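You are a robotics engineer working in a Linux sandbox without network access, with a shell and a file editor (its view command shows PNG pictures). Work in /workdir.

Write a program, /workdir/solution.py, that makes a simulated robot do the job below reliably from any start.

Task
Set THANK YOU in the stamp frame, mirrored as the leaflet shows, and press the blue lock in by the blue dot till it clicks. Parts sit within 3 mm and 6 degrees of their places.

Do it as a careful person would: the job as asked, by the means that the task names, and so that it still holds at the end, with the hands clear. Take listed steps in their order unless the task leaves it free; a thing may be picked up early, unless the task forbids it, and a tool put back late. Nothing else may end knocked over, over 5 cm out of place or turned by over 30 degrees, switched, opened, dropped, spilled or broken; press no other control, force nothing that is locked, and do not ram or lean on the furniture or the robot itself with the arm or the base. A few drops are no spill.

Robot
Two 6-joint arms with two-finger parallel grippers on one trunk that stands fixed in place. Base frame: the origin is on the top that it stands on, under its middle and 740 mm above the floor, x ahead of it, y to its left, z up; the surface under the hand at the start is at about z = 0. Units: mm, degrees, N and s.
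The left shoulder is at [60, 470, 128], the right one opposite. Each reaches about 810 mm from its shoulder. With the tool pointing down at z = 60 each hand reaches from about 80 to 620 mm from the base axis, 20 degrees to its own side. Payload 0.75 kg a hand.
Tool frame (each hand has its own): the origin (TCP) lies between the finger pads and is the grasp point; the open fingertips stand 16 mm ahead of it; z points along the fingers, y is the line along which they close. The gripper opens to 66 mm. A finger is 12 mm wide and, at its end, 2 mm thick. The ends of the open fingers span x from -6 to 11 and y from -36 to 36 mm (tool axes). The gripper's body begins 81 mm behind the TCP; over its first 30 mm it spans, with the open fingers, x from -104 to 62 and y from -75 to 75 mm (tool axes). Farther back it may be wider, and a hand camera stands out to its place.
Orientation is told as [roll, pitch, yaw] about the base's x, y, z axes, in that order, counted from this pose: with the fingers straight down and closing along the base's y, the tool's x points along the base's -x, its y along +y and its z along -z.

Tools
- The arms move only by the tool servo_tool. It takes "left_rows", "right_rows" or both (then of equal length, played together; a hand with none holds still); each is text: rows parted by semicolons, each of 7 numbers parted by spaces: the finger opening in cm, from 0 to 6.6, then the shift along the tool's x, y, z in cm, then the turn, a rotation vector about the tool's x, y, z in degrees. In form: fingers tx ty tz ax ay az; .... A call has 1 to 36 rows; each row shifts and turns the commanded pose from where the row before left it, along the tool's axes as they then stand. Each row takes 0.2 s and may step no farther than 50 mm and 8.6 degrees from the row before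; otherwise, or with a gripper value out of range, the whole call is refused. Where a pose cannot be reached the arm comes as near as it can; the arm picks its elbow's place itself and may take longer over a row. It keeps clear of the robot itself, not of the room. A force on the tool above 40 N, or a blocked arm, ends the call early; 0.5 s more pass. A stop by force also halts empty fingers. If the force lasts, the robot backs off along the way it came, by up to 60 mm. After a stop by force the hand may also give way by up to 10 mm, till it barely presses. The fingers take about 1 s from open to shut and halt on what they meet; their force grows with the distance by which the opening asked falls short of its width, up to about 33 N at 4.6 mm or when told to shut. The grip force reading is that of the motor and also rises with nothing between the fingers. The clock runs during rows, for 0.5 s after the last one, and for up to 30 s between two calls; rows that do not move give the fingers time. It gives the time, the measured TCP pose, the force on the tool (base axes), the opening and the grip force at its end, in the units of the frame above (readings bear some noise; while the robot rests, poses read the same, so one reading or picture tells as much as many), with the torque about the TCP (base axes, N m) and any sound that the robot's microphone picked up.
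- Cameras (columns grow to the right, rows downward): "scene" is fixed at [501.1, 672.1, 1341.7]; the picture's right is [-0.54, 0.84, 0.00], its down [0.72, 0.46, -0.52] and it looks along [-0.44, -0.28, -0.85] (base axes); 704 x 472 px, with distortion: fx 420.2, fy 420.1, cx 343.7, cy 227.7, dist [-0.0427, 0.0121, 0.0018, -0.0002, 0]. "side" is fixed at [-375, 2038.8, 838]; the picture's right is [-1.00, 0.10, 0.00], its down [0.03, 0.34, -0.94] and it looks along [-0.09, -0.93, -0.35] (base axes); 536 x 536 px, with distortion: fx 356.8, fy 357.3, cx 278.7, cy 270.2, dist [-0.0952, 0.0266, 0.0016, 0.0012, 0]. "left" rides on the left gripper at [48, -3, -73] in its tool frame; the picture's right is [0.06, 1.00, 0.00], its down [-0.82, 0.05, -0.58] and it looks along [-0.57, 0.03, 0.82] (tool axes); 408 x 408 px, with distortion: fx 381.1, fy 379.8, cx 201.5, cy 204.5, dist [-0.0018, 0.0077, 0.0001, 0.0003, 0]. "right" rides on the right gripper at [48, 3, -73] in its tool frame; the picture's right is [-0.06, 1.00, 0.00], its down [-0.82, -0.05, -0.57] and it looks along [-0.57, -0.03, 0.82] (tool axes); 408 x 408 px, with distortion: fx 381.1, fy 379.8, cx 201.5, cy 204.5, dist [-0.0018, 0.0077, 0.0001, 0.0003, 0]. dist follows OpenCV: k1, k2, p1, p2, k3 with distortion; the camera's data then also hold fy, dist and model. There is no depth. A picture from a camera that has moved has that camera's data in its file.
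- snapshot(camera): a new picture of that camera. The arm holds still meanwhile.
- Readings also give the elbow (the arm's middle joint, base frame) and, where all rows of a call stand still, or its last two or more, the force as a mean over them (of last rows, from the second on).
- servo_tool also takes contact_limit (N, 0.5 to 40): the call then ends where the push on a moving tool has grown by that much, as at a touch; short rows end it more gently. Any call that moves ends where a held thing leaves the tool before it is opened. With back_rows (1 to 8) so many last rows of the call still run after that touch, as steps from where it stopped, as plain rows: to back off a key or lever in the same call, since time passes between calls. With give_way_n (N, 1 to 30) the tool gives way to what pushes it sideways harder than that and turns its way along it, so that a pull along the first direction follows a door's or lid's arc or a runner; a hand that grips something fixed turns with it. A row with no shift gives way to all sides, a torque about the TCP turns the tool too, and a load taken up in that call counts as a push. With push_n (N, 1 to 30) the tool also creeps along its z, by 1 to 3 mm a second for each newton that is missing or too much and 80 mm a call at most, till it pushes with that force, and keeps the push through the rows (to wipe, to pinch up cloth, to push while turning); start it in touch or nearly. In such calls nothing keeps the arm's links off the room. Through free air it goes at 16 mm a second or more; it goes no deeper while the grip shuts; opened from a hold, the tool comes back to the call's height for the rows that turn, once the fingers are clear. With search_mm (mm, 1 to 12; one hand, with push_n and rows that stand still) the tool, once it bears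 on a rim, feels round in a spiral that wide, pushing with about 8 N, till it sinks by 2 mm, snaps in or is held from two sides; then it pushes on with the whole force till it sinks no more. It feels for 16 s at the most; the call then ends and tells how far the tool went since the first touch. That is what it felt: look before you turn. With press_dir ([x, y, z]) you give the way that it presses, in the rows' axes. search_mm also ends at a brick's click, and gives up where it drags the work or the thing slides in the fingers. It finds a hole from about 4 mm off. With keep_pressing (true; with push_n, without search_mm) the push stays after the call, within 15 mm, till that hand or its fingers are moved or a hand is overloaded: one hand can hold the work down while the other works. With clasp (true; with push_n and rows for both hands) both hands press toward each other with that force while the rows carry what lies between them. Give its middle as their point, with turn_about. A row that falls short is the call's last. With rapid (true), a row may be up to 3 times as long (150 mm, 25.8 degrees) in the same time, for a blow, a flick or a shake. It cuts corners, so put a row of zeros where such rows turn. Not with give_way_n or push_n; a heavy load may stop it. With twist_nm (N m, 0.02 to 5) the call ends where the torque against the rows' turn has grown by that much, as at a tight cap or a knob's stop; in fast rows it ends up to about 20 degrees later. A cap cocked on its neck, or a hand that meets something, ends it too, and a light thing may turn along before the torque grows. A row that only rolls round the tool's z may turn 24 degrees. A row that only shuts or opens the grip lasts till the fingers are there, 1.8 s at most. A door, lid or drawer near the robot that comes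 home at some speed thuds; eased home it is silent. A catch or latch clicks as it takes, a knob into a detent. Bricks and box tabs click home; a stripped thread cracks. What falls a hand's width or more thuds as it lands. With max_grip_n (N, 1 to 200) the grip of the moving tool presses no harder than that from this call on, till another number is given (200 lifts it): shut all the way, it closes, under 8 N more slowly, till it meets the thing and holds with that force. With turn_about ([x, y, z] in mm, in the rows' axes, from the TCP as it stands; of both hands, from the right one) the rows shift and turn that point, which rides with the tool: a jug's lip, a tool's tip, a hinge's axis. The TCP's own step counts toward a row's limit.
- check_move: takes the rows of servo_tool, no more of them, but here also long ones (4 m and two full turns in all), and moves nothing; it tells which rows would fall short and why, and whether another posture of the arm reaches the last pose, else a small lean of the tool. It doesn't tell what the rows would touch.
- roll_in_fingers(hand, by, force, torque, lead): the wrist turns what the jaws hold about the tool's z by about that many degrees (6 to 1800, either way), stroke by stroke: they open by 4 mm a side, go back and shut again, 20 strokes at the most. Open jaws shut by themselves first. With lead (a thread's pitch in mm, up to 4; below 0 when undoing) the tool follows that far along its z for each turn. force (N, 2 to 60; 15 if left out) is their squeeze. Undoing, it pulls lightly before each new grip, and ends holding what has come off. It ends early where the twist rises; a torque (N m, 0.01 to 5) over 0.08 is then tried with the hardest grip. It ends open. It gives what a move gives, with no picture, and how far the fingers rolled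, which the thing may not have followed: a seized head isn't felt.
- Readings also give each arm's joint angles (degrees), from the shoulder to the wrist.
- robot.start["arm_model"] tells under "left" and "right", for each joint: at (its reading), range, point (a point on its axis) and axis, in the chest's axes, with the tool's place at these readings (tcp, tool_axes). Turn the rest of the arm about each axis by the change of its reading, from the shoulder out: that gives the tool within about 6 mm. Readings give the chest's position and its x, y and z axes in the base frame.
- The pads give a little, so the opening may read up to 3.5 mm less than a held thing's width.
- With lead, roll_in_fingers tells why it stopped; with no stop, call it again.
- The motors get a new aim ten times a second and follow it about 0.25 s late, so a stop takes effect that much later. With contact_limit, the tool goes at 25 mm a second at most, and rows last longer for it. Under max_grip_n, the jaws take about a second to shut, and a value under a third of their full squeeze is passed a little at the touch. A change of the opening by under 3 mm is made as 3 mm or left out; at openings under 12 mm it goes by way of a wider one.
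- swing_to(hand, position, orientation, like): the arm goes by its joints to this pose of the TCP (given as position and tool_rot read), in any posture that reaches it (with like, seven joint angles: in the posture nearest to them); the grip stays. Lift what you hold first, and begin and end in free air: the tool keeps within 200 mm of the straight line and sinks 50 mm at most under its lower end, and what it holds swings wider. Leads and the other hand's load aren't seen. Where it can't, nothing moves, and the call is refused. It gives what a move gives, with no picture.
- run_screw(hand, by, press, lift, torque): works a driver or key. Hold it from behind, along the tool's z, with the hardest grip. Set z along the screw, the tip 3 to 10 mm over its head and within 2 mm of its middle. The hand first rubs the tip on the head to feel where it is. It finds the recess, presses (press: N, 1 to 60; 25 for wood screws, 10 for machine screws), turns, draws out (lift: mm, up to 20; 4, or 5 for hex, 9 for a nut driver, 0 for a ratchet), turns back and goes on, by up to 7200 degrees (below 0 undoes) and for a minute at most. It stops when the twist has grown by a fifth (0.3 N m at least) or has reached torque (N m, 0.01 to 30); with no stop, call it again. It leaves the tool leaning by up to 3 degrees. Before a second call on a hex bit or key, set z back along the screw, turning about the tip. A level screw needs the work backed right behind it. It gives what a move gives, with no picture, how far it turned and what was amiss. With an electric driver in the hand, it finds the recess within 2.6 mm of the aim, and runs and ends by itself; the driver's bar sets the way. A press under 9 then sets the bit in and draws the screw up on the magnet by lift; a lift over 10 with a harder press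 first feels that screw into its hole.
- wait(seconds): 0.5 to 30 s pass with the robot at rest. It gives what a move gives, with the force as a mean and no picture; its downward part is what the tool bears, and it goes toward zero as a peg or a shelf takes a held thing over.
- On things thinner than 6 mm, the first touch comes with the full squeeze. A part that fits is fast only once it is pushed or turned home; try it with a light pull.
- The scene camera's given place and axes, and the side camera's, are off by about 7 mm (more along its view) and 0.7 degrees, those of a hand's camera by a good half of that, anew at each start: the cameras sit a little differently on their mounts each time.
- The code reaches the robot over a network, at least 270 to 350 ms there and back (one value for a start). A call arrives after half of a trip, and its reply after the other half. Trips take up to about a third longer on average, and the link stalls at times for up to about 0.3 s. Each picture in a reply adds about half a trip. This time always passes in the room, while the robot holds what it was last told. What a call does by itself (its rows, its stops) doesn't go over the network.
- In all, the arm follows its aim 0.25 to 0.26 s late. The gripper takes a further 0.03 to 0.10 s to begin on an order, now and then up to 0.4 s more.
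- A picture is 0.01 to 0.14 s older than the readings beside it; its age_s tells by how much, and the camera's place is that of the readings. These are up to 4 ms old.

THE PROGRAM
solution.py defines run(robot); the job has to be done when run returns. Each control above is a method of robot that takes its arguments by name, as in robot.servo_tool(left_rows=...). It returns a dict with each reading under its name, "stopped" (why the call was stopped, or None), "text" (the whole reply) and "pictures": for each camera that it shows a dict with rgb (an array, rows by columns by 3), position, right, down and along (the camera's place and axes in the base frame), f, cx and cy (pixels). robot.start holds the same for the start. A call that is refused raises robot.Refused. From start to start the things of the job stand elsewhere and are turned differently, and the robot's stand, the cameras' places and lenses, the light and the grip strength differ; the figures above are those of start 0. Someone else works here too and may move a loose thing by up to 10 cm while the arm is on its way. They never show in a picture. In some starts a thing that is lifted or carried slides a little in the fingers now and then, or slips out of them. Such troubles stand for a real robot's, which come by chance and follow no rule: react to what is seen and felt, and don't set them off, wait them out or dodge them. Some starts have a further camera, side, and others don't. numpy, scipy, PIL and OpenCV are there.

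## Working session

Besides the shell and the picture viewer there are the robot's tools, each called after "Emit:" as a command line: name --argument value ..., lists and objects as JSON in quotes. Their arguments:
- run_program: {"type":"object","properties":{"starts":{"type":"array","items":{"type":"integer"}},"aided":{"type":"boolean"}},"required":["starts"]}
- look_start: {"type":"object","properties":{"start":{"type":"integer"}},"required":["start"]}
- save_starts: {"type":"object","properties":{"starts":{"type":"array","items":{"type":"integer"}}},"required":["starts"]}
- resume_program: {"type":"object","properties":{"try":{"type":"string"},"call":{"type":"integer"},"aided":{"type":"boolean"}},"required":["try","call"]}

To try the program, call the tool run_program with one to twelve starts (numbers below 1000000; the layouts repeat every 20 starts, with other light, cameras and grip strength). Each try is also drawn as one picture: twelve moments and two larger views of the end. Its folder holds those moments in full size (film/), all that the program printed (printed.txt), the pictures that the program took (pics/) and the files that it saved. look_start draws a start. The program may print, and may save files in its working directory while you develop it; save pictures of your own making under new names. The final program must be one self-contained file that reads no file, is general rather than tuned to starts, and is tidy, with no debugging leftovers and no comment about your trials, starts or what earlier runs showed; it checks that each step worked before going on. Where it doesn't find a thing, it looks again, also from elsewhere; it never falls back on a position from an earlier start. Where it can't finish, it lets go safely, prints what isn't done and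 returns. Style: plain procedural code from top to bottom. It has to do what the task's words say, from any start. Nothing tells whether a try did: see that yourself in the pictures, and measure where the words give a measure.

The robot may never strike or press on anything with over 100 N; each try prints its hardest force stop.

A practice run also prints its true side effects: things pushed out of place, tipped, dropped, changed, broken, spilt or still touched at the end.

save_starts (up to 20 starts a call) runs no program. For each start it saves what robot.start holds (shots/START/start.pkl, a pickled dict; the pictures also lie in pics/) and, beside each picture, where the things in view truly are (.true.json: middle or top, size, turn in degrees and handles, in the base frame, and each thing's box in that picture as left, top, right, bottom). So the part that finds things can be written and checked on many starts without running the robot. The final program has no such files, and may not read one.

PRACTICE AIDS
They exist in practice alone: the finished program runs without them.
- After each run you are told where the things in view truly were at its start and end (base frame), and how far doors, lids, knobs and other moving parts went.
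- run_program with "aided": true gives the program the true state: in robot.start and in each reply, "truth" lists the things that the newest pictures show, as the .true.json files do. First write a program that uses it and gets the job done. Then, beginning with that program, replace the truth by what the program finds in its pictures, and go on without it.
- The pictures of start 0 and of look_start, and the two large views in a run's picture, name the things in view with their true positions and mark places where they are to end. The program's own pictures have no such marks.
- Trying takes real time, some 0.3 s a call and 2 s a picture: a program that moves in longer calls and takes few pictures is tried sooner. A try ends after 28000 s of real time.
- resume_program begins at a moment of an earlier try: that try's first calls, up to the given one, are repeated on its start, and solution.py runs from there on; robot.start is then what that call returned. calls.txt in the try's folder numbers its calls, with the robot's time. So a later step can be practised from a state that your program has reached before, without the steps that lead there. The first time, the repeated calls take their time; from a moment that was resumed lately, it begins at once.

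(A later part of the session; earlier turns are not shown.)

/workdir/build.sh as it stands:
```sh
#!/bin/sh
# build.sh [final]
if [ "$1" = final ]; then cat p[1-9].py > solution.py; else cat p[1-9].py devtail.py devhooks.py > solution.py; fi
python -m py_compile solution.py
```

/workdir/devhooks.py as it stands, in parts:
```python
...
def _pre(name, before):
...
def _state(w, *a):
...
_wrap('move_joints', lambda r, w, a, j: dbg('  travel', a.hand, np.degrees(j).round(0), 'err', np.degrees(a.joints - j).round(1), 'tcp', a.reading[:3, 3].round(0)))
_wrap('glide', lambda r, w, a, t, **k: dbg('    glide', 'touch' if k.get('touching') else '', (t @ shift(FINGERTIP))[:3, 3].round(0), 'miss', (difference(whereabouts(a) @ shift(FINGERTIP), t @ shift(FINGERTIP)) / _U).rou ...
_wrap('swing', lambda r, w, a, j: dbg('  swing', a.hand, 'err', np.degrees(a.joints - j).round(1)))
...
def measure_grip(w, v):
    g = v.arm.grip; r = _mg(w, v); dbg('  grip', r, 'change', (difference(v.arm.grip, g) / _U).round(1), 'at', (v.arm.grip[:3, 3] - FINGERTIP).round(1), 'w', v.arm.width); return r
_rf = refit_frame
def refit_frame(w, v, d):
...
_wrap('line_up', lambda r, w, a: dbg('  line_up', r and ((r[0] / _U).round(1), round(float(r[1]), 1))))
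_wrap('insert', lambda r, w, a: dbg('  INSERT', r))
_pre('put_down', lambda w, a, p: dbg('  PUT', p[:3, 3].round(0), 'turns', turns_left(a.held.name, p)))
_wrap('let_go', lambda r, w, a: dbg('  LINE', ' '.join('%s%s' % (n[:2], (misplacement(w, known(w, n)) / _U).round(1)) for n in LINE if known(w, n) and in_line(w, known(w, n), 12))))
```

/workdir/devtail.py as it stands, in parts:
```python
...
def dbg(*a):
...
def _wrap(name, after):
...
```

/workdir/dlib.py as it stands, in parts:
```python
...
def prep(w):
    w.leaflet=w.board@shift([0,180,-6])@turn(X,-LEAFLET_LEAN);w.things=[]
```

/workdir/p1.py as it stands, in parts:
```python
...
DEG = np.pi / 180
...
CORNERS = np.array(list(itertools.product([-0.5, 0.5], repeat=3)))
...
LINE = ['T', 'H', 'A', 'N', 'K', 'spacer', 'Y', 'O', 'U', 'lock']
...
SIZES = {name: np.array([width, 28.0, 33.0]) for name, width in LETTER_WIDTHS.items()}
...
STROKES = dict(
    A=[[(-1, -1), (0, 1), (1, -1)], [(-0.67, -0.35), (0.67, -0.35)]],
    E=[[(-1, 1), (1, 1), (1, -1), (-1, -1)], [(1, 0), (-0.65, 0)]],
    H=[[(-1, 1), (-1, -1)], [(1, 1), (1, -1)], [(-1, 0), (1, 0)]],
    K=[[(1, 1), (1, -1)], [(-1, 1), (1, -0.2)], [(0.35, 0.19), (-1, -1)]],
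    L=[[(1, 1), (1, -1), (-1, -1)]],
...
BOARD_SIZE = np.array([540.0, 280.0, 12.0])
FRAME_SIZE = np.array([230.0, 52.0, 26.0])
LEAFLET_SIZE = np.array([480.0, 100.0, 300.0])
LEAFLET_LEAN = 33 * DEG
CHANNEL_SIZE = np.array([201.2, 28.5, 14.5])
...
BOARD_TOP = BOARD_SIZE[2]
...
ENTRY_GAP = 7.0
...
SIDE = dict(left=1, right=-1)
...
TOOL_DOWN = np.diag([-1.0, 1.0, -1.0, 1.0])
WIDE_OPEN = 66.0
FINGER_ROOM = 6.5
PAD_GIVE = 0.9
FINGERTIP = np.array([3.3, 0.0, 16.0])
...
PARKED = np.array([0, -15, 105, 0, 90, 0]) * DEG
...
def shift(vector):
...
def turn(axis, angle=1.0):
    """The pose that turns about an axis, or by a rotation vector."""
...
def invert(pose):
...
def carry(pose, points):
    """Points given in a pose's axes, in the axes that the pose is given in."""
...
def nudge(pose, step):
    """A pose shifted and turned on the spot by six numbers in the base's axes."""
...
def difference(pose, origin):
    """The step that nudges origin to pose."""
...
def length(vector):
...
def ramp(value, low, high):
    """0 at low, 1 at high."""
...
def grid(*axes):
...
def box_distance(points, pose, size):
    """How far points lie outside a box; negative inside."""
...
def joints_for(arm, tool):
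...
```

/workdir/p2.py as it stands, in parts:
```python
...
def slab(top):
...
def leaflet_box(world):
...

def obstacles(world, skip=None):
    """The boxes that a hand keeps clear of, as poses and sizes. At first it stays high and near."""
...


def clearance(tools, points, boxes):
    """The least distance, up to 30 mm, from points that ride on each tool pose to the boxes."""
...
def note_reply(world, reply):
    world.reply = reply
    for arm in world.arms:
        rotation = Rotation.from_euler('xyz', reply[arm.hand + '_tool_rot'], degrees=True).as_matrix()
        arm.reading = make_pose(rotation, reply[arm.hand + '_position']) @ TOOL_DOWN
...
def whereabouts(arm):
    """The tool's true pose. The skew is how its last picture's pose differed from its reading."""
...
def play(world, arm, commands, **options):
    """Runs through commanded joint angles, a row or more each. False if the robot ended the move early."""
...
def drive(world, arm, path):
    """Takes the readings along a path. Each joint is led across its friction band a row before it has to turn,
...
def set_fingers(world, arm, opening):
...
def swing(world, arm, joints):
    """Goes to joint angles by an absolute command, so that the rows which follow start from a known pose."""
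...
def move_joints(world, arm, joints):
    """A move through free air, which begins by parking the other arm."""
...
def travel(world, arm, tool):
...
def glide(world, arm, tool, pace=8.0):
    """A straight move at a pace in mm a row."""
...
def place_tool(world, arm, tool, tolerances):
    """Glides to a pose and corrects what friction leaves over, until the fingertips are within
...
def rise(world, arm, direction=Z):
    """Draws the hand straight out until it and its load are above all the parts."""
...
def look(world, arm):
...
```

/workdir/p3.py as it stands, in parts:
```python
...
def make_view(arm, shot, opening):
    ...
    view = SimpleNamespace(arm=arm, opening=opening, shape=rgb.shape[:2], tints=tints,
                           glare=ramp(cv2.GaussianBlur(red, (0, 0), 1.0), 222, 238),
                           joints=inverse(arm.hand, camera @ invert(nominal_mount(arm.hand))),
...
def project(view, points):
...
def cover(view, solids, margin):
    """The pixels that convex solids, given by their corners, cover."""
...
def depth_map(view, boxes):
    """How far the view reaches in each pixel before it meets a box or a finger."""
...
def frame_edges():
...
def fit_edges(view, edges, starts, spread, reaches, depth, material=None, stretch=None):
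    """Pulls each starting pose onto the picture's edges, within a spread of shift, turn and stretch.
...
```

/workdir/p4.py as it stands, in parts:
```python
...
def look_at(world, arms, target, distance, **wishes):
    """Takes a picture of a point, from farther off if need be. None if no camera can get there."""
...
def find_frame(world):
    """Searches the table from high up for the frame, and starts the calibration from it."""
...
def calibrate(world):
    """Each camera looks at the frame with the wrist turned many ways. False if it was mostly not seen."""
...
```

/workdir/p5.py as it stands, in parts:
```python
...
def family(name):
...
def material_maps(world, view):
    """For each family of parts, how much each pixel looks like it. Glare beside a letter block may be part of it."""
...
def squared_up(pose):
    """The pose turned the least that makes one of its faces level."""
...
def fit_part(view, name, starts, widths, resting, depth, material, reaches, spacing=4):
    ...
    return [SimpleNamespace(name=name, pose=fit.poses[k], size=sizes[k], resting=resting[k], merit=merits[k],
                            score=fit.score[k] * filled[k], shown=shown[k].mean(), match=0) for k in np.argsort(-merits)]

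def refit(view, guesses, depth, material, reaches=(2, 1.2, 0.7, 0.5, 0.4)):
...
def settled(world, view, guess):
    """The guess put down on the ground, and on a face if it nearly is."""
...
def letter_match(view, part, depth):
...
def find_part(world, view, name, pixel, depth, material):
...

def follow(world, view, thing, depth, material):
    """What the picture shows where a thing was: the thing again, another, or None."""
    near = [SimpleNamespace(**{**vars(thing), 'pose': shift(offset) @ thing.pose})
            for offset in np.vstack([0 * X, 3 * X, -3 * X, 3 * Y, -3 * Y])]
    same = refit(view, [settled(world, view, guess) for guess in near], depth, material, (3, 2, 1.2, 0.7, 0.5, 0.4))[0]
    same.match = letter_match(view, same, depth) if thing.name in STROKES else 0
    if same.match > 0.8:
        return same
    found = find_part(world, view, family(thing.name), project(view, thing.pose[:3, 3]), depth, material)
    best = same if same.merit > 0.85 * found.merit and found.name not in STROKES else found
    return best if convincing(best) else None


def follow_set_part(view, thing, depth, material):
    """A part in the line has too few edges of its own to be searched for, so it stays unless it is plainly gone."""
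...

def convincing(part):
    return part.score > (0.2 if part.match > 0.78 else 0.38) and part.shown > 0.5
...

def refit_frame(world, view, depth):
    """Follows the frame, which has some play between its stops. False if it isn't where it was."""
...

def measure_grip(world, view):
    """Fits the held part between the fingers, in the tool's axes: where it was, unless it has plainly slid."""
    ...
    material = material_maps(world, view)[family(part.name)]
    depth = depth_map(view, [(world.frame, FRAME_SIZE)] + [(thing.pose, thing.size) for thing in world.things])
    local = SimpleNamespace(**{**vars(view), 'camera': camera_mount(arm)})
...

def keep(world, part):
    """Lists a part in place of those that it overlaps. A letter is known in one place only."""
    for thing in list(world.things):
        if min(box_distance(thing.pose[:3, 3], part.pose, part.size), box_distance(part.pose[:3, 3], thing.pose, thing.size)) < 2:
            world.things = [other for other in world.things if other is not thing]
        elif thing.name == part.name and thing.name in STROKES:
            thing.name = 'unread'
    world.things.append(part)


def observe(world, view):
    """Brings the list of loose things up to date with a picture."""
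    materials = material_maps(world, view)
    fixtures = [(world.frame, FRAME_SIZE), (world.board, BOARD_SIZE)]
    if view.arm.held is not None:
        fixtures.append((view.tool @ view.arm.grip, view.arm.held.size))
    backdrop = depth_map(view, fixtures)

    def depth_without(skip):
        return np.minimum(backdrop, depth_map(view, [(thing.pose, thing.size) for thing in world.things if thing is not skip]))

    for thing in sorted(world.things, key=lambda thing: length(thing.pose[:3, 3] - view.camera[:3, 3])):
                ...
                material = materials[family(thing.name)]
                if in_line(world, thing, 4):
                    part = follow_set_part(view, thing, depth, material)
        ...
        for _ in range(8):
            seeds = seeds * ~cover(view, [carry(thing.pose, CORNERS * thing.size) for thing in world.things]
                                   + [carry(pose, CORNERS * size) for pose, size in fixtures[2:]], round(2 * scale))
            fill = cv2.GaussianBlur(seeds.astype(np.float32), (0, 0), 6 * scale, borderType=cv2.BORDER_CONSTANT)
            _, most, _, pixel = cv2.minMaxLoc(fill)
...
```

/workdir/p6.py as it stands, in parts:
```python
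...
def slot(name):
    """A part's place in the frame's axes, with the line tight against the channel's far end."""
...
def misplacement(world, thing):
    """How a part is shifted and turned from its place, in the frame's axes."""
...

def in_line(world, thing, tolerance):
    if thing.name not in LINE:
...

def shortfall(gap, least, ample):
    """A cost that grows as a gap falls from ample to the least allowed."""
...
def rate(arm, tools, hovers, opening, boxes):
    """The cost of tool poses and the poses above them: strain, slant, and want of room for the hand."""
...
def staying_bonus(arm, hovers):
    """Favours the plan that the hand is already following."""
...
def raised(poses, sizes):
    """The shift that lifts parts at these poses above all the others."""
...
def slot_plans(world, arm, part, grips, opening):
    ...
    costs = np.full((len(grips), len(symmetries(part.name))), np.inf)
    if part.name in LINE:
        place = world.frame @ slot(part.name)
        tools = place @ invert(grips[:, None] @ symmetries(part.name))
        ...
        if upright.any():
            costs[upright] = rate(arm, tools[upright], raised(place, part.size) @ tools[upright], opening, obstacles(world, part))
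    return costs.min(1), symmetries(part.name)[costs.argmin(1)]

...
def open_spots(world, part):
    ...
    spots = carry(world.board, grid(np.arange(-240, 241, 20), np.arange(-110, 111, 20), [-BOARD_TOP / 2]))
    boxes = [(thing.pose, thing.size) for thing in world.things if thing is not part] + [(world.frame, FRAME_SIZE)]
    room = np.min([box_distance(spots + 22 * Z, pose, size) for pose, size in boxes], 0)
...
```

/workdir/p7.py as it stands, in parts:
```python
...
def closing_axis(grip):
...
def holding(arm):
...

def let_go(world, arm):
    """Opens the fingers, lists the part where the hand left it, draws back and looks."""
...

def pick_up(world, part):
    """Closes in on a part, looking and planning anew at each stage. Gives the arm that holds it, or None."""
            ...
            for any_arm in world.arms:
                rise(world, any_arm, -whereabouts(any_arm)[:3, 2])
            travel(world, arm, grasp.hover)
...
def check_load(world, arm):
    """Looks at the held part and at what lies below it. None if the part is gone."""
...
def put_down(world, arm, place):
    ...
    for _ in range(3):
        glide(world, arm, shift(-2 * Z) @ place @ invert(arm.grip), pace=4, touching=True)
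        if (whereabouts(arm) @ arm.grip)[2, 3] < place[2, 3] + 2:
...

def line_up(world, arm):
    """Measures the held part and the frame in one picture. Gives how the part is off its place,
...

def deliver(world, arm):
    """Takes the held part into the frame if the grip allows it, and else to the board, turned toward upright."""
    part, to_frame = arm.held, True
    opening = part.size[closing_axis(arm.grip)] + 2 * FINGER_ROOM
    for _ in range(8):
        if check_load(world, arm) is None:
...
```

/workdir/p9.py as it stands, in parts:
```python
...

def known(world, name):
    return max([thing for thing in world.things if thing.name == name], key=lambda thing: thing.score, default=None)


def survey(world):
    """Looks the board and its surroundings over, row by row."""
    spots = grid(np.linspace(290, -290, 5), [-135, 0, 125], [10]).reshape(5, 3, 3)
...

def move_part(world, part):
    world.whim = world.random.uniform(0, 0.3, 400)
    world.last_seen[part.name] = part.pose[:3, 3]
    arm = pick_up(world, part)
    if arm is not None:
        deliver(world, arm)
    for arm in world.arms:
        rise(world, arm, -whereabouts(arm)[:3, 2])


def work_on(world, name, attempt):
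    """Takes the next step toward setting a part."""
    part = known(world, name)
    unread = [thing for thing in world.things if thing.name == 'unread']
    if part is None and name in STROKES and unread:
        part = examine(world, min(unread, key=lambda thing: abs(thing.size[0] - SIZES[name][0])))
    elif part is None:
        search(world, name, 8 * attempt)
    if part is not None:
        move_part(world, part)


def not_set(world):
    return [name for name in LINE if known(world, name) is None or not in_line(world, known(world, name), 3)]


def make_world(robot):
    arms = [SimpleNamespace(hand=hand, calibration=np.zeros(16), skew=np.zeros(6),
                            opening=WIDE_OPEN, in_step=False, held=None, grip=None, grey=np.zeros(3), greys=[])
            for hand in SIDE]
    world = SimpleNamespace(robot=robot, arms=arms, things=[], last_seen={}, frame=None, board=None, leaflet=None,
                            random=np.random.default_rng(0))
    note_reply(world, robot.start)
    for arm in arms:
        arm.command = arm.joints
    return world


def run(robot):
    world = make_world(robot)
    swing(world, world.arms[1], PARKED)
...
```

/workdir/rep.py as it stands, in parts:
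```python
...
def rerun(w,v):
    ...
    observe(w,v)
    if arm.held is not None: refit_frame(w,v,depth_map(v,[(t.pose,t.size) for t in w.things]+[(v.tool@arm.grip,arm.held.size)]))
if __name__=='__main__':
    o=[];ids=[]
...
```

View /workdir/v/a.png

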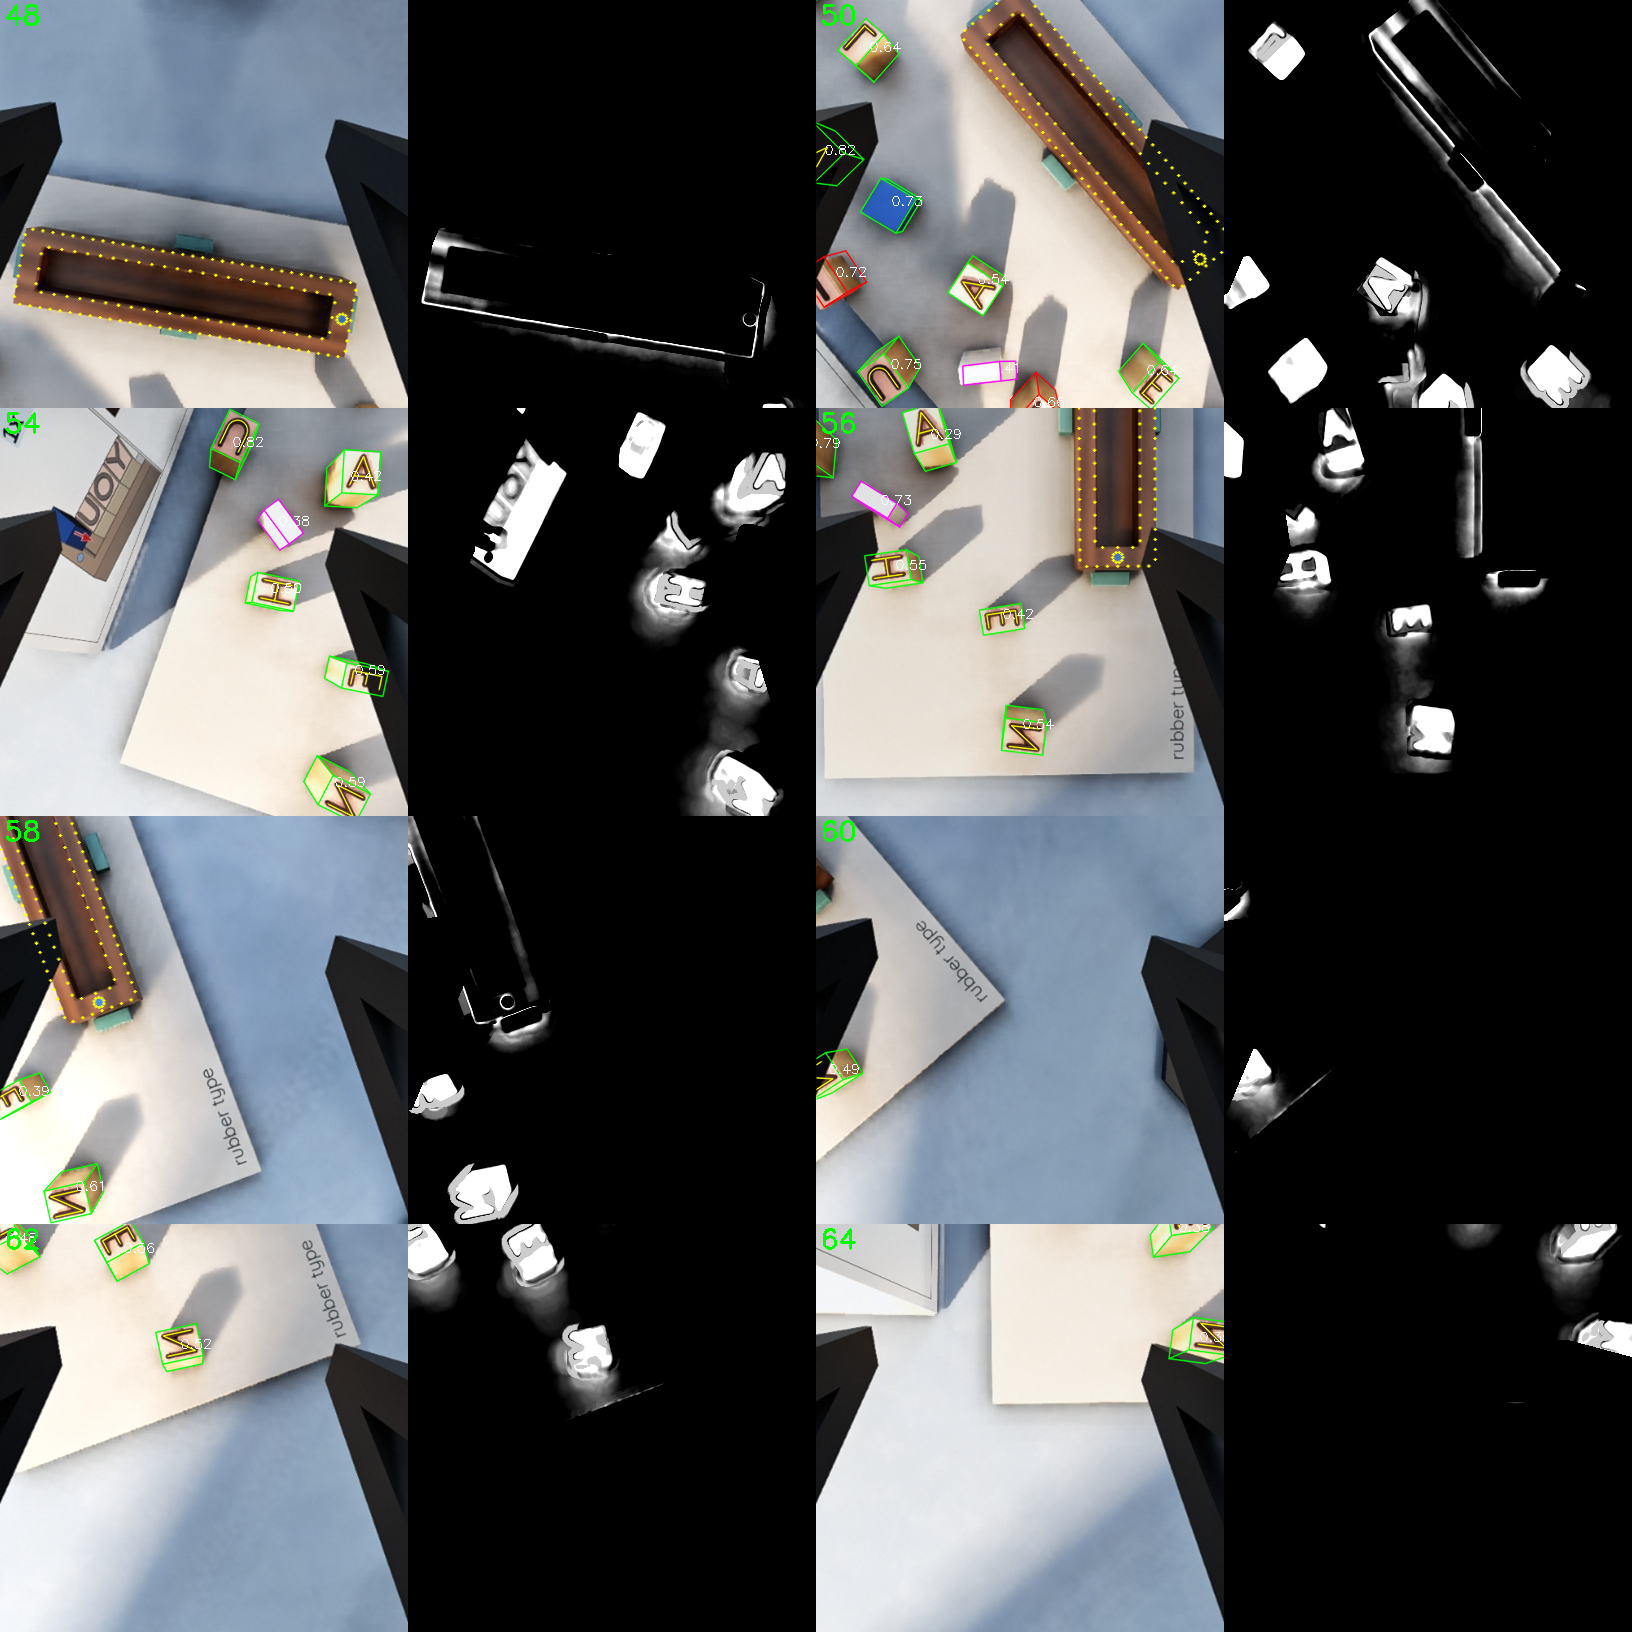

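```bash
cd /workdir && python - <<'E'
def sub(f,a,b,n=1):
    s=open(f).read(); assert s.count(a)>=1,(f,a); open(f,'w').write(s.replace(a,b) if n==0 else s.replace(a,b,n))
def cut(f,a,b,new):
    s=open(f).read();i=s.index(a);j=s.index(b,i+1) if b else len(s);open(f,'w').write(s[:i]+new+s[j:])
sub('p3.py',"222, 238","212, 232")
sub('p5.py',"shown=shown[k].mean(), match=0) for k in np.argsort(-merits)]","shown=shown[k].mean(), match=0, doubts=0, confirmed=False)\n            for k in np.argsort(-merits)]")
cut('p5.py','def follow_set_part','def convincing','''def match_set_part(view, thing, depth, material):
    """A part in the line fitted where it was, if the picture shows it there."""
    near = [SimpleNamespace(**{**vars(thing), 'pose': squared_up(thing.pose) @ shift(X * along), 'resting': True})
            for along in (0, -3, 3)]
    same = refit(view, near, depth, material)[0]
    same.confirmed = letter_match(view, same, depth) > 0.72 if thing.name in STROKES else same.score > 0.4
    return same if same.confirmed else None


def follow_set_part(view, thing, depth, material):
    """A part in the line shows few edges. Once confirmed it stays listed, and before that it gets three looks."""
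    thing.doubts += 1
    return match_set_part(view, thing, depth, material) or (thing if thing.confirmed or thing.doubts < 3 else None)


''')
cut('p5.py','def refit_frame','def measure_grip','''def follow_frame(world, view, depth):
    """Follows the frame, which has some play between its stops, and the parts set in it. False if it isn't seen."""
    spread = np.r_[2.5, 2.5, 1, 0.15 * DEG, 0.15 * DEG, 1 * DEG, 0]
    brown = view.warm * ramp(view.light, 0, -0.3)
    for places, headings, least in [([-3, 0, 3], [0], 0.27), (range(-24, 25, 6), [-4, 0, 4], 0.42)]:
        starts = nudge(world.frame, grid(places, places, [0], [0], [0], np.array(headings) * DEG))
        fit = fit_edges(view, frame_edges(), starts, spread, [7, 5, 3, 2, 1.5, 1.5], depth, brown)
        best = (fit.score - 0.004 * length((fit.poses - world.frame)[:, :3, 3])).argmax()
        if np.median(fit.seen) < 200:
            return False
        if fit.score[best] > least and fit.seen[best] > 180:
            break
    else:
        return False
    pose = fit.poses[best]
    pose = shift(pose[:3, 3]) @ turn(Z, np.arctan2(pose[1, 0], pose[0, 0]))
    for thing in world.things:
        if in_line(world, thing):
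            thing.pose = pose @ invert(world.frame) @ thing.pose
    world.frame = pose
    seated = pose @ turn(Z, world.frame_turn) @ shift([0, 75, BOARD_TOP / 2 - pose[2, 3]])
    if length((seated - world.board)[:3, 3]) > 10:
        world.board = seated
    return True


''')
sub('p5.py','''    """Brings the list of loose things up to date with a picture."""
    materials = material_maps(world, view)
    fixtures = [(world.frame, FRAME_SIZE), (world.board, BOARD_SIZE)]
    if view.arm.held is not None:
        fixtures.append((view.tool @ view.arm.grip, view.arm.held.size))
    backdrop = depth_map(view, fixtures)

    def depth_without(skip):
        return np.minimum(backdrop, depth_map(view, [(thing.pose, thing.size) for thing in world.things if thing is not skip]))
''','''    """Brings the frame's place and the list of loose things up to date with a picture."""
    load = [] if view.arm.held is None else [(view.tool @ view.arm.grip, view.arm.held.size)]
    view.shows_frame = follow_frame(world, view, depth_map(view, part_boxes(world) + load))
    materials = material_maps(world, view)
    backdrop = depth_map(view, [(world.frame, FRAME_SIZE), (world.board, BOARD_SIZE)] + load)

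    def depth_without(skip):
        return np.minimum(backdrop, depth_map(view, part_boxes(world, skip)))
''')
sub('p5.py',"""            seeds = seeds * ~cover(view, [carry(thing.pose, CORNERS * thing.size) for thing in world.things]
                                   + [carry(pose, CORNERS * size) for pose, size in fixtures[2:]], round(2 * scale))
""","""            seeds = seeds * ~cover(view, [carry(pose, CORNERS * size) for pose, size in part_boxes(world) + load], 2 * scale)
""")
sub('p5.py',"in_line(world, thing, 4)","in_line(world, thing)")
sub('p5.py',"[(world.frame, FRAME_SIZE)] + [(thing.pose, thing.size) for thing in world.things]","[(world.frame, FRAME_SIZE)] + part_boxes(world)")
cut('p5.py','def keep(','def observe','''def keep(world, part):
    """Lists a part in place of those that it overlaps. A letter is known in one place only, and set parts stay."""
    overlapped = [thing for thing in world.things if min(box_distance(thing.pose[:3, 3], part.pose, part.size),
                                                         box_distance(part.pose[:3, 3], thing.pose, thing.size)) < 2]
    if any(thing.confirmed for thing in overlapped):
        return
    world.things = [thing for thing in world.things if not any(thing is other for other in overlapped)]
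    for thing in world.things:
        if thing.name == part.name and thing.name in STROKES:
            (part if thing.confirmed else thing).name = 'unread'
    world.things.append(part)


''')
cut('p2.py','def obstacles','def clearance','''def frame_boxes(world):
    """The frame's four walls, its floor and its stops."""
    solids = [([0, side * 20.1, 0], [230, 11.8, 26]) for side in (-1, 1)] + [([side * 107.8, 0, 0], [14.4, 52, 26]) for side in (-1, 1)]
    solids += [([0, 0, -7.25], [230, 52, 11.5]), ([0, 0, -9], [252, 30, 8]), ([0, 0, -9], [30, 74, 8])]
    return [(world.frame @ shift(middle), np.array(size)) for middle, size in solids]


def part_boxes(world, skip=None):
    return [(thing.pose, thing.size) for thing in world.things if thing is not skip]


def obstacles(world, skip=None):
    """The boxes that a hand keeps clear of, as poses and sizes. At first it stays high and near."""
    trunk = (shift([-20, 0, 500]), np.array([140, 140, 1000]))
    if world.leaflet is None:
        return [trunk, slab(90), (shift([1060, 0, 0]), np.array([1000, 2000, 1000]))]
    return [trunk, slab(0), leaflet_box(world), (world.board, BOARD_SIZE)] + frame_boxes(world) + part_boxes(world, skip)


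''')
cut('p6.py','def in_line','def shortfall','''def in_line(world, thing):
    """Whether a part stands in the channel about at its place. The parts that follow push it home."""
    if thing.name not in LINE:
        return False
    step = misplacement(world, thing)
    return -8 < step[0] < 4 and abs(step[1]) < 4 and abs(step[2]) < (10 if thing.name == 'lock' else 5) and length(step[3:]) < 8 * DEG


''')
sub('p6.py',"    if part.name in LINE:\n        place = world.frame @ slot","    if part.name == world.wanted:\n        place = world.frame @ slot")
sub('p6.py',"""            costs[upright] = rate(arm, tools[upright], raised(place, part.size) @ tools[upright], opening, obstacles(world, part))
""","""            hovers = raised(place, part.size) @ tools[upright]
            costs[upright] = rate(arm, tools[upright], hovers, opening, obstacles(world, part))
            if arm.held is not None:
                costs[upright] -= staying_bonus(arm, hovers)
""")
sub('p6.py',"boxes = [(thing.pose, thing.size) for thing in world.things if thing is not part] + [(world.frame, FRAME_SIZE)]","boxes = part_boxes(world, part) + [(world.frame, FRAME_SIZE)]")
sub('p2.py',"""    world.reply = reply
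""","""    world.reply = reply
    world.clicked |= 'click' in reply['text']
""")
cut('p7.py','def let_go','def pick_up','''def withdraw(world, arm):
    rise(world, arm, -whereabouts(arm)[:3, 2])


def let_go(world, arm):
    """Opens the fingers, lists the part where the hand left it, draws back and looks."""
    part, width = arm.held, arm.held.size[closing_axis(arm.grip)]
    part.pose, part.shown, part.doubts, part.confirmed = whereabouts(arm) @ arm.grip, 0.5, 0, False
    world.last_seen[part.name] = part.pose[:3, 3]
    if holding(arm):
        keep(world, part)
    arm.held = None
    set_fingers(world, arm, width + 2 * FINGER_ROOM)
    withdraw(world, arm)
    observe(world, look(world, arm))


def weigh_width(arm):
    """What the fingers' opening tells: the give of the pads, an unread block's width, or which side of the lock they hold."""
    part, axis = arm.held, closing_axis(arm.grip)
    width = arm.width + np.median(arm.gives or [PAD_GIVE])
    if part.name == 'unread' and axis == 0 and 12 < width < 32:
        part.size = np.r_[width, part.size[1:]]
    elif part.name == 'lock' and axis > 0 and (width > 28.5) != (axis == 2):
        arm.grip = arm.grip @ turn(X, np.pi / 2)
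    elif part.name in STROKES and abs(width - part.size[axis]) < 1.2:
        arm.gives.append(part.size[axis] - arm.width)
    return abs(width - part.size[axis]) < 3.5 or (part.name == 'unread' and 12 < width < 36)


def close_on(world, part, grasp):
    """Goes the last of the way, shuts the fingers and lifts. False if they hold nothing of the part's width."""
    arm, axis = grasp.arm, closing_axis(grasp.grip)
    if not place_tool(world, arm, part.pose @ invert(grasp.grip), (2, 2, 2.5)):
        withdraw(world, arm)
        observe(world, look(world, arm))
        return False
    grip = invert(whereabouts(arm)) @ part.pose
    set_fingers(world, arm, 0)
    closing = grip[:3, axis] * np.sign(grip[1, axis])
    arm.held, arm.grip = part, nudge(grip, np.r_[-grip[1, 3] * Y, np.cross(closing, Y)])
    world.things = [thing for thing in world.things if thing is not part]
    if not weigh_width(arm):
        let_go(world, arm)
        return False
    rise(world, arm)
    return True


''')
sub('p7.py',"rise(world, any_arm, -whereabouts(any_arm)[:3, 2])","withdraw(world, any_arm)")
sub('p7.py',", pace=4, touching=True)",", pace=4)")
cut('p7.py','def line_up','def deliver','''def line_end(world, name):
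    """How far along the channel from its place a part would meet the one before it."""
    return 0 if name == LINE[0] else min(misplacement(world, known(world, LINE[LINE.index(name) - 1]))[0], 0)


def line_up(world, arm):
    """Measures the held part and the frame in one picture. Gives how the part is off its place, or None if either is gone."""
    view = check_load(world, arm)
    if view is None or not view.shows_frame:
        return None
    return difference(invert(world.frame) @ view.tool @ arm.grip, slot(arm.held.name))


def insert(world, arm):
    """Lowers the held part into the channel a little short of the line, and slides it up to the line.
    The lock has no room for that: it first pushes the line tight, and goes down along its end."""
    name, mouth = arm.held.name, CHANNEL_SIZE[2] + 4

    def tool_at(along, above):
        return world.frame @ shift([along, 0, above]) @ slot(name) @ invert(arm.grip)

    for attempt in range(3):
        for _ in range(3):
            entry = line_end(world, name) - ENTRY_GAP
            place_tool(world, arm, tool_at(entry, mouth), (2.5, 0.8, 2.5))
            step = line_up(world, arm)
            if step is None:
                return False
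            if abs(step[1]) < 1 and length(step[3:]) < 2.5 * DEG and step[0] < line_end(world, name) - 2.5:
                break
        if name == 'lock':
            entry = 1.5 + attempt
            glide(world, arm, tool_at(entry, mouth), pace=3)
        glide(world, arm, tool_at(entry, -1), pace=3)
        if difference(whereabouts(arm), tool_at(entry, 0))[2] < 9:
            break
        glide(world, arm, shift(8 * Z) @ whereabouts(arm))
    else:
        return False
    for push in (2.5, 4.5, 6.5) if name != 'lock' else ():
        glide(world, arm, tool_at(push, -push / 2), pace=3)
        step = line_up(world, arm)
        if step is None:
            return False
        if step[0] > -1 and step[2] < 2.5:
            break
    return True


def press_lock(world):
    """Presses on the lock with shut fingertips, harder and harder, until it clicks."""
    lock = known(world, 'lock')
    top = world.frame @ slot('lock') @ shift([-1.5, 0, lock.size[2] / 2 + max(misplacement(world, lock)[2], 0)])
    tools = top @ turn(Z, np.arange(4) * np.pi / 2) @ TOOL_DOWN @ shift(-FINGERTIP)
    hovers = shift(25 * Z) @ tools
    costs = [rate(arm, shift(8 * Z) @ tools, hovers, 0, obstacles(world, lock)) - staying_bonus(arm, hovers) for arm in world.arms]
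    index, best = np.unravel_index(np.argmin(costs), np.shape(costs))
    arm = world.arms[index]
    arm.opening = WIDE_OPEN
    travel(world, arm, hovers[best])
    tool = invert(world.frame) @ tools[best]
    observe(world, look(world, arm))
    set_fingers(world, arm, 0)
    for force in (10, 20, 30):
        if world.clicked or not place_tool(world, arm, shift(5 * Z) @ world.frame @ tool, (1.5, 1.5, 2.5)):
            break
        play(world, arm, np.tile(arm.command, (15, 1)), push_n=force)
        arm.command, arm.in_step = arm.joints, False
        glide(world, arm, shift(25 * Z) @ whereabouts(arm))
        swing(world, arm, joints_for(arm, hovers[best]))
    set_fingers(world, arm, WIDE_OPEN)
    observe(world, look(world, arm))


''')
sub('p7.py',"""    part, to_frame = arm.held, True
""","""    part, to_frame = arm.held, True
    world.clicked = False
""")
cut('p9.py','def known','def survey','''def known(world, name):
    named = [thing for thing in world.things if thing.name == name]
    return max(named, key=lambda thing: thing.score + thing.confirmed, default=None)


''')
cut('p9.py','def move_part',None,'''def move_part(world, part):
    world.whim = world.random.uniform(0, 0.3, 400)
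    world.last_seen[part.name] = part.pose[:3, 3]
    arm = pick_up(world, part)
    if arm is not None:
        deliver(world, arm)
    for arm in world.arms:
        withdraw(world, arm)


def look_over_line(world, name, attempt):
    slant = world.frame[:3, :3] @ [[0, 0, 1], [-0.6, 0, 1], [-0.4, 0.6, 1], [-0.4, -0.6, 1]][attempt % 4]
    view = look_at(world, world.arms, (world.frame @ slot(name))[:3, 3], 170, direction=slant)
    if view is not None:
        observe(world, view)
    return view


def strays(world):
    """The things that lie in or on the frame without being part of the line."""
    return [thing for thing in world.things if not in_line(world, thing)
            and box_distance(thing.pose[:3, 3], world.frame, FRAME_SIZE + [0, 0, 80]) < 0]


def tries_at(world, thing):
    return sum(length(thing.pose[:3, 3] - place) < 25 for place in world.tried)


def work_on(world, name, attempt):
    """Takes the next step toward setting a part."""
    world.wanted, part = name, known(world, name)
    unread = [thing for thing in world.things if thing.name == 'unread' and tries_at(world, thing) < 2]
    in_the_way = [thing for thing in strays(world) if tries_at(world, thing) < 3]
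    if in_the_way:
        world.tried.append(in_the_way[0].pose[:3, 3])
        move_part(world, in_the_way[0])
    elif part is not None and in_line(world, part):
        look_over_line(world, name, attempt)
    elif part is not None:
        move_part(world, part)
    elif name in STROKES and unread:
        block = min(unread, key=lambda thing: abs(thing.size[0] - SIZES[name][0]) + 10 * tries_at(world, thing))
        world.tried.append(block.pose[:3, 3])
        block = examine(world, block)
        if block is not None:
            move_part(world, block)
    else:
        search(world, name, min(8 * attempt, 40))
        world.tried = []


def is_set(world, name):
    part = known(world, name)
    return part is not None and part.confirmed and in_line(world, part)


def set_part(world, name):
    for attempt in range(24):
        if is_set(world, name):
            return True
        work_on(world, name, attempt)
    return False


def make_world(robot):
    arms = [SimpleNamespace(hand=hand, calibration=np.zeros(16), skew=np.zeros(6), opening=WIDE_OPEN, in_step=False,
                            held=None, grip=None, gives=[], grey=np.zeros(3), greys=[]) for hand in SIDE]
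    world = SimpleNamespace(robot=robot, arms=arms, things=[], last_seen={}, tried=[], frame=None, board=None, leaflet=None,
                            wanted=None, clicked=False, random=np.random.default_rng(0))
    note_reply(world, robot.start)
    for arm in arms:
        arm.command = arm.joints
    return world


def do_job(world):
    """Gives what is left undone, or None."""
    if not (find_frame(world) and calibrate(world)):
        return 'the stamp frame was not found, so nothing is set'
    world.leaflet = world.board @ shift([0, 180, -BOARD_TOP / 2]) @ turn(X, -LEAFLET_LEAN)
    survey(world)
    for index, name in enumerate(LINE):
        if not set_part(world, name):
            return 'not set: ' + ', '.join(LINE[index:])
    for _ in range(2):
        if not world.clicked:
            press_lock(world)
    return None if world.clicked else 'the lock did not click'


def run(robot):
    world = make_world(robot)
    swing(world, world.arms[1], PARKED)
    undone = do_job(world)
    for arm in world.arms:
        move_joints(world, arm, PARKED)
    print('Not done: ' + undone if undone else 'THANK YOU is set and the lock has clicked.')
''')
s=open('devhooks.py').read()
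s=s.replace("'touch' if k.get('touching') else '', ","")
i=s.index('_rf = refit_frame');j=s.index("_wrap('insert'")
s=s[:i]+'''_rf = follow_frame
def follow_frame(w, v, d):
    g = w.frame; r = _rf(w, v, d); c = (difference(w.frame, g) / _U)[[0, 1, 2, 5]].round(1)
    if np.abs(c).max() > 1.2: dbg('  frame', r, c)
    return r
_wrap('line_up', lambda r, w, a: dbg('  line_up', None if r is None else (r / _U).round(1)))
_pre('press_lock', lambda w: (_state(w), dbg('PRESS')))
'''+s[j:]
s=s.replace("dbg('  grip', r,","dbg('  grip %.2f' % r,")
s=s[:s.index("_wrap('let_go'")]+'''def _line(w): dbg('  LINE', ' '.join('%s%s%s' % (n[:2], '' if known(w, n).confirmed else '?', (misplacement(w, known(w, n)) / _U).round(1)[:3]) for n in LINE if known(w, n) and in_line(w, known(w, n))))
_wrap('let_go', lambda r, w, a: _line(w))
_wrap('press_lock', lambda r, w: _line(w))
_wrap('play', lambda r, w, a, c, **k: k and dbg('  PUSH', k, (whereabouts(a) @ shift(FINGERTIP))[:3, 3].round(1), w.reply[a.hand + '_contact_force']))
'''
open('devhooks.py','w').write(s)
s=open('rep.py').read()
s=s.replace("    if arm.held is not None: refit_frame(w,v,depth_map(v,[(t.pose,t.size) for t in w.things]+[(v.tool@arm.grip,arm.held.size)]))\n","")
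open('rep.py','w').write(s)
sub('dlib.py',"w.things=[]","w.things=[];w.frame_turn=0")
E
./build.sh && python t2.py 1 22 24 26 27 31 34 35 36 37 39
```

```text
1 cpu 11 13 spacer>spacer(t0 e0 s0.82 v1.0) | FP leaf [530.32  30.29]
22 cpu 11 13 spacer>spacer(t0 e2 s0.77 v1.0) | FP leaf [529.36  29.51]
24 cpu 10 13 spacer>spacer(t0 e1 s0.55 v1.0) | FP leaf [526.15  31.23]
26 cpu 11 13 spacer>spacer(t0 e1 s0.77 v1.0) | FP leaf [540.42  29.49]
27 cpu 10 13 spacer>spacer(t0 e0 s0.83 v1.0) E>E(t0 e7 s0.27 v0.8) | FP unread[ 584. -224.   21.]s0.43v1.0 leaf [538.02  29.59]
31 cpu 11 13 spacer>spacer(t0 e0 s0.59 v1.0) | FP leaf [543.13  30.59]
34 cpu 11 13 spacer>spacer(t0 e2 s0.77 v1.0) | FP leaf [527.42  31.79]
35 cpu 10 13 spacer>spacer(t67 e1 s0.73 v1.0) | FP leaf [530.26  28.96]
36 cpu 11 13 spacer>spacer(t0 e1 s0.80 v1.0) | FP leaf [530.23  28.84]
37 cpu 11 13 spacer>spacer(t0 e1 s0.73 v1.0) | FP leaf [538.01  30.61]
39 cpu 11 13 spacer>spacer(t0 e1 s0.79 v1.0) H>unread(t58 e4 s0.68 v1.0) | FP leaf [530.68  30.04]
```

```bash
cd /workdir
python t2.py 27 && python -c "
import pickle
from grid import grid
grid(pickle.load(open('/tmp/ims.pkl','rb'))[:12],4,'v/a.png',1)"
```

```text
27 cpu 11 13 spacer>spacer(t0 e0 s0.83 v1.0) E>E(t0 e7 s0.27 v0.8) | FP unread[ 584. -224.   21.]s0.43v1.0 leaf [538.02  29.59]
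```

View /workdir/v/a.png

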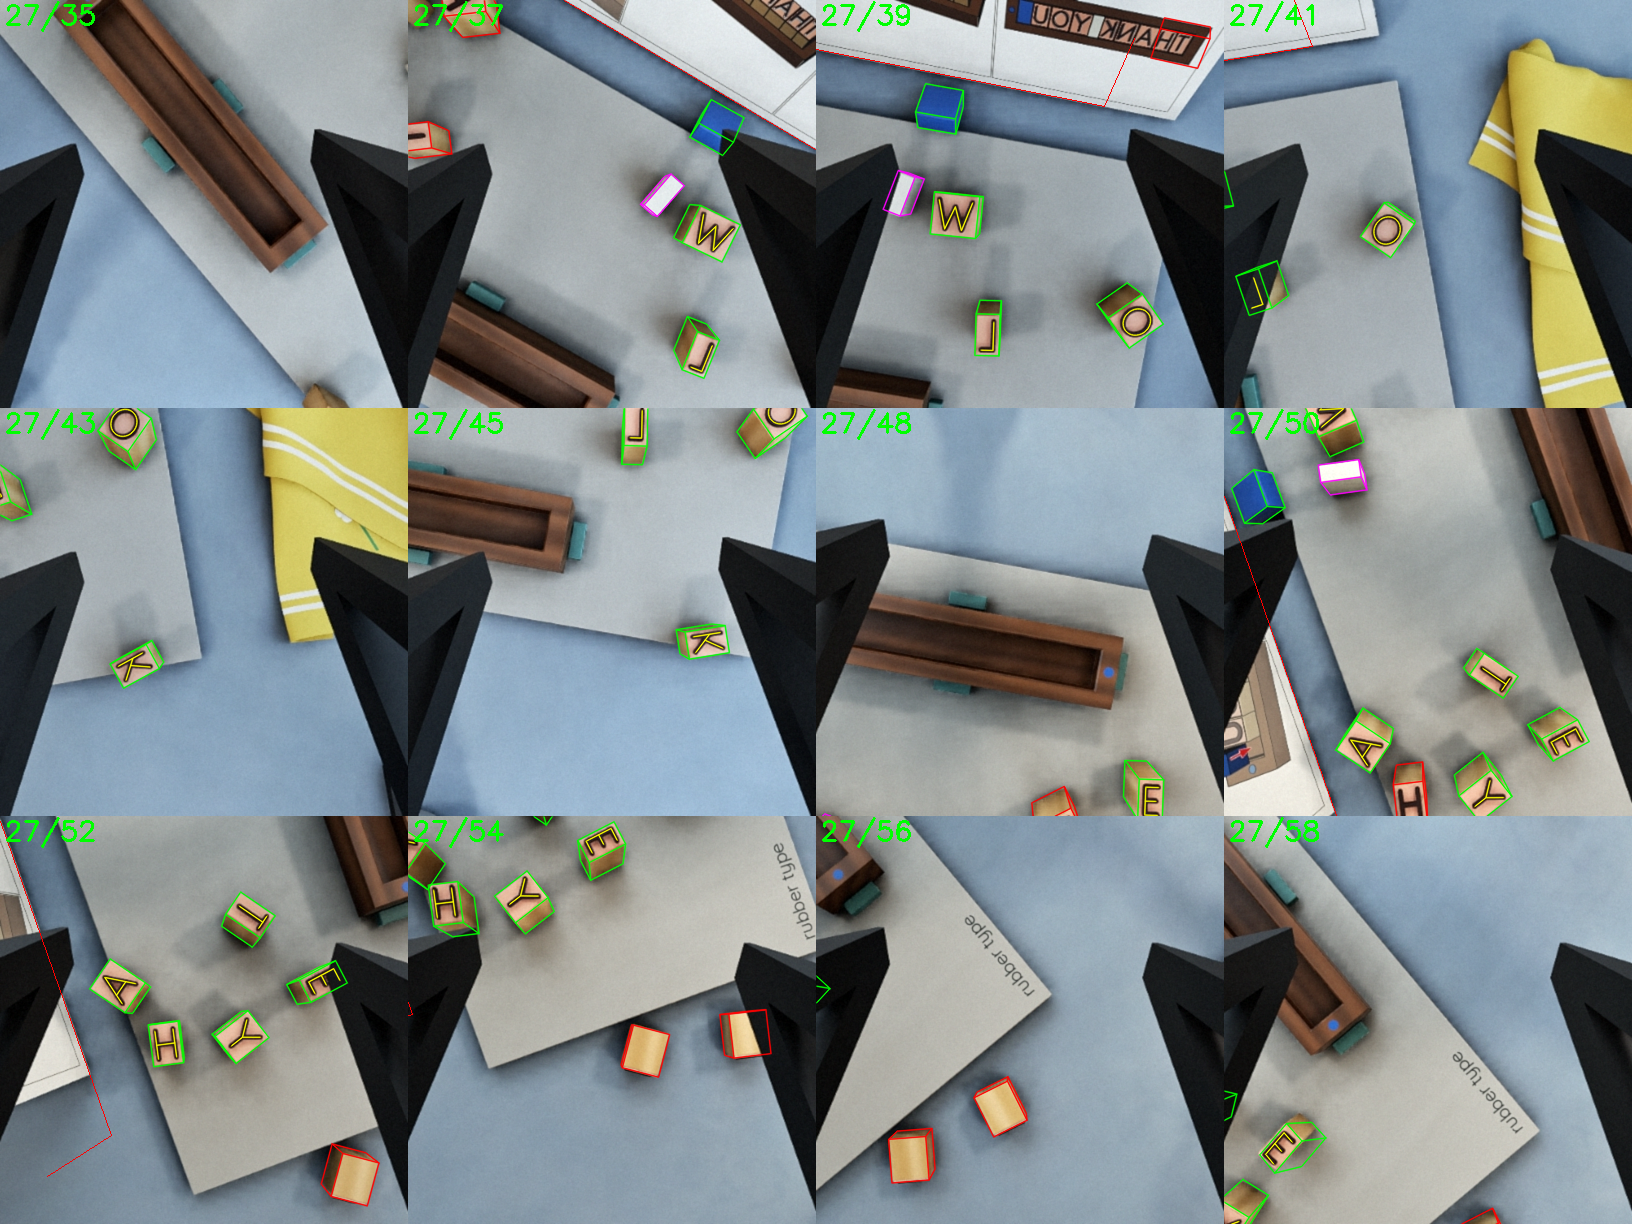

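```bash
cd /workdir && python - <<'E'
import json,glob
for s in range(20):
    seen={}
    for f in glob.glob(f'shots/{s}/**/*.true.json',recursive=True):
        t=json.load(open(f));t=t['things'] if isinstance(t,dict) else t
        for x in t: seen[x['name']]=x
    if s==0: print(list(seen))
    for n,x in seen.items():
        if 'leaf' in n or 'manual' in n or 'instr' in n: print(s,{k:v for k,v in x.items() if 'box' not in k})
E
```

```text
['letter u block', 'letter o block', 'letter y block', 'spacer block', 'letter k block', 'letter n block', 'letter a block', 'letter h block', 'letter t block', 'type lock', 'letter l block', 'stamp frame', 'letter e block', 'type board', 'letter w block', 'yellow tea towel']
1 {'name': 'leaflet', 'centre': [625.0, 30.0, 133.0], 'size': [420.0, 193.0, 265.0], 'yaw': -90.0, 'tilt': 0, 'foot_top_z': [0.0, 265.0]}
3 {'name': 'leaflet', 'centre': [622.0, -49.0, 133.0], 'size': [420.0, 193.0, 265.0], 'yaw': -90.0, 'tilt': 0, 'foot_top_z': [0.0, 265.0]}
7 {'name': 'leaflet', 'centre': [632.0, -24.0, 133.0], 'size': [420.0, 193.0, 265.0], 'yaw': -91.0, 'tilt': 0, 'foot_top_z': [0.0, 265.0]}
8 {'name': 'leaflet', 'centre': [629.0, 59.0, 133.0], 'size': [420.0, 193.0, 265.0], 'yaw': -88.0, 'tilt': 0, 'foot_top_z': [0.0, 265.0]}
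9 {'name': 'leaflet', 'centre': [623.0, 49.0, 133.0], 'size': [420.0, 193.0, 265.0], 'yaw': -91.0, 'tilt': 0, 'foot_top_z': [0.0, 265.0]}
11 {'name': 'leaflet', 'centre': [637.0, 39.0, 133.0], 'size': [420.0, 193.0, 265.0], 'yaw': -90.0, 'tilt': 0, 'foot_top_z': [0.0, 265.0]}
12 {'name': 'leaflet', 'centre': [637.0, 95.0, 133.0], 'size': [420.0, 193.0, 265.0], 'yaw': -90.0, 'tilt': 0, 'foot_top_z': [0.0, 265.0]}
14 {'name': 'leaflet', 'centre': [624.0, -9.0, 133.0], 'size': [420.0, 193.0, 265.0], 'yaw': -88.0, 'tilt': 0, 'foot_top_z': [0.0, 265.0]}
15 {'name': 'leaflet', 'centre': [625.0, 30.0, 133.0], 'size': [420.0, 193.0, 265.0], 'yaw': -90.0, 'tilt': 0, 'foot_top_z': [0.0, 265.0]}
18 {'name': 'leaflet', 'centre': [623.0, 25.0, 133.0], 'size': [420.0, 193.0, 265.0], 'yaw': -86.0, 'tilt': 0, 'foot_top_z': [0.0, 265.0]}
19 {'name': 'leaflet', 'centre': [625.0, 30.0, 133.0], 'size': [420.0, 193.0, 265.0], 'yaw': -90.0, 'tilt': 0, 'foot_top_z': [0.0, 265.0]}
```

```bash
cd /workdir && cat > ed.py <<'E'
def sub(f,a,b,n=1):
    s=open(f).read(); assert s.count(a)>=1,(f,a); open(f,'w').write(s.replace(a,b) if n==0 else s.replace(a,b,n))
def cut(f,a,b,new):
    s=open(f).read();i=s.index(a);j=s.index(b,i+1) if b else len(s);open(f,'w').write(s[:i]+new+s[j:])
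E
python - <<'E'
from ed import *
sub('p1.py',"LEAFLET_SIZE = np.array([480.0,","LEAFLET_SIZE = np.array([590.0,")
cut('p5.py','def follow(','def match_set_part','''def follow(world, view, thing, depth, material):
    """What the picture shows where a thing was: the thing again, another, or None."""
    near = [SimpleNamespace(**{**vars(thing), 'pose': shift(offset) @ thing.pose, 'resting': resting})
            for offset in np.vstack([0 * X, 3 * X, -3 * X, 3 * Y, -3 * Y]) for resting in {thing.resting, True}]
    same = refit(view, [settled(world, view, guess) for guess in near], depth, material, (3, 2, 1.2, 0.7, 0.5, 0.4))[0]
    same.match = letter_match(view, same, depth) if thing.name in STROKES else 0
    if same.match > 0.8 and same.score > 0.5:
        return same
    found = find_part(world, view, family(thing.name), project(view, thing.pose[:3, 3]), depth, material)
    best = same if same.merit > 0.85 * found.merit and found.name not in STROKES else found
    return best if convincing(best) else same if convincing(same) else None


''')
E
python t2.py 27 39 35 && ./build.sh
```

```text
27 cpu 10 13 spacer>spacer(t0 e0 s0.83 v1.0) E>E(t0 e7 s0.27 v0.8) | FP leaf [538.02  29.59]
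39 cpu 11 13 spacer>spacer(t0 e1 s0.79 v1.0) H>unread(t58 e4 s0.68 v1.0) | FP leaf [530.68  30.04]
35 cpu 10 13 spacer>spacer(t67 e1 s0.73 v1.0) | FP leaf [530.26  28.96]
```

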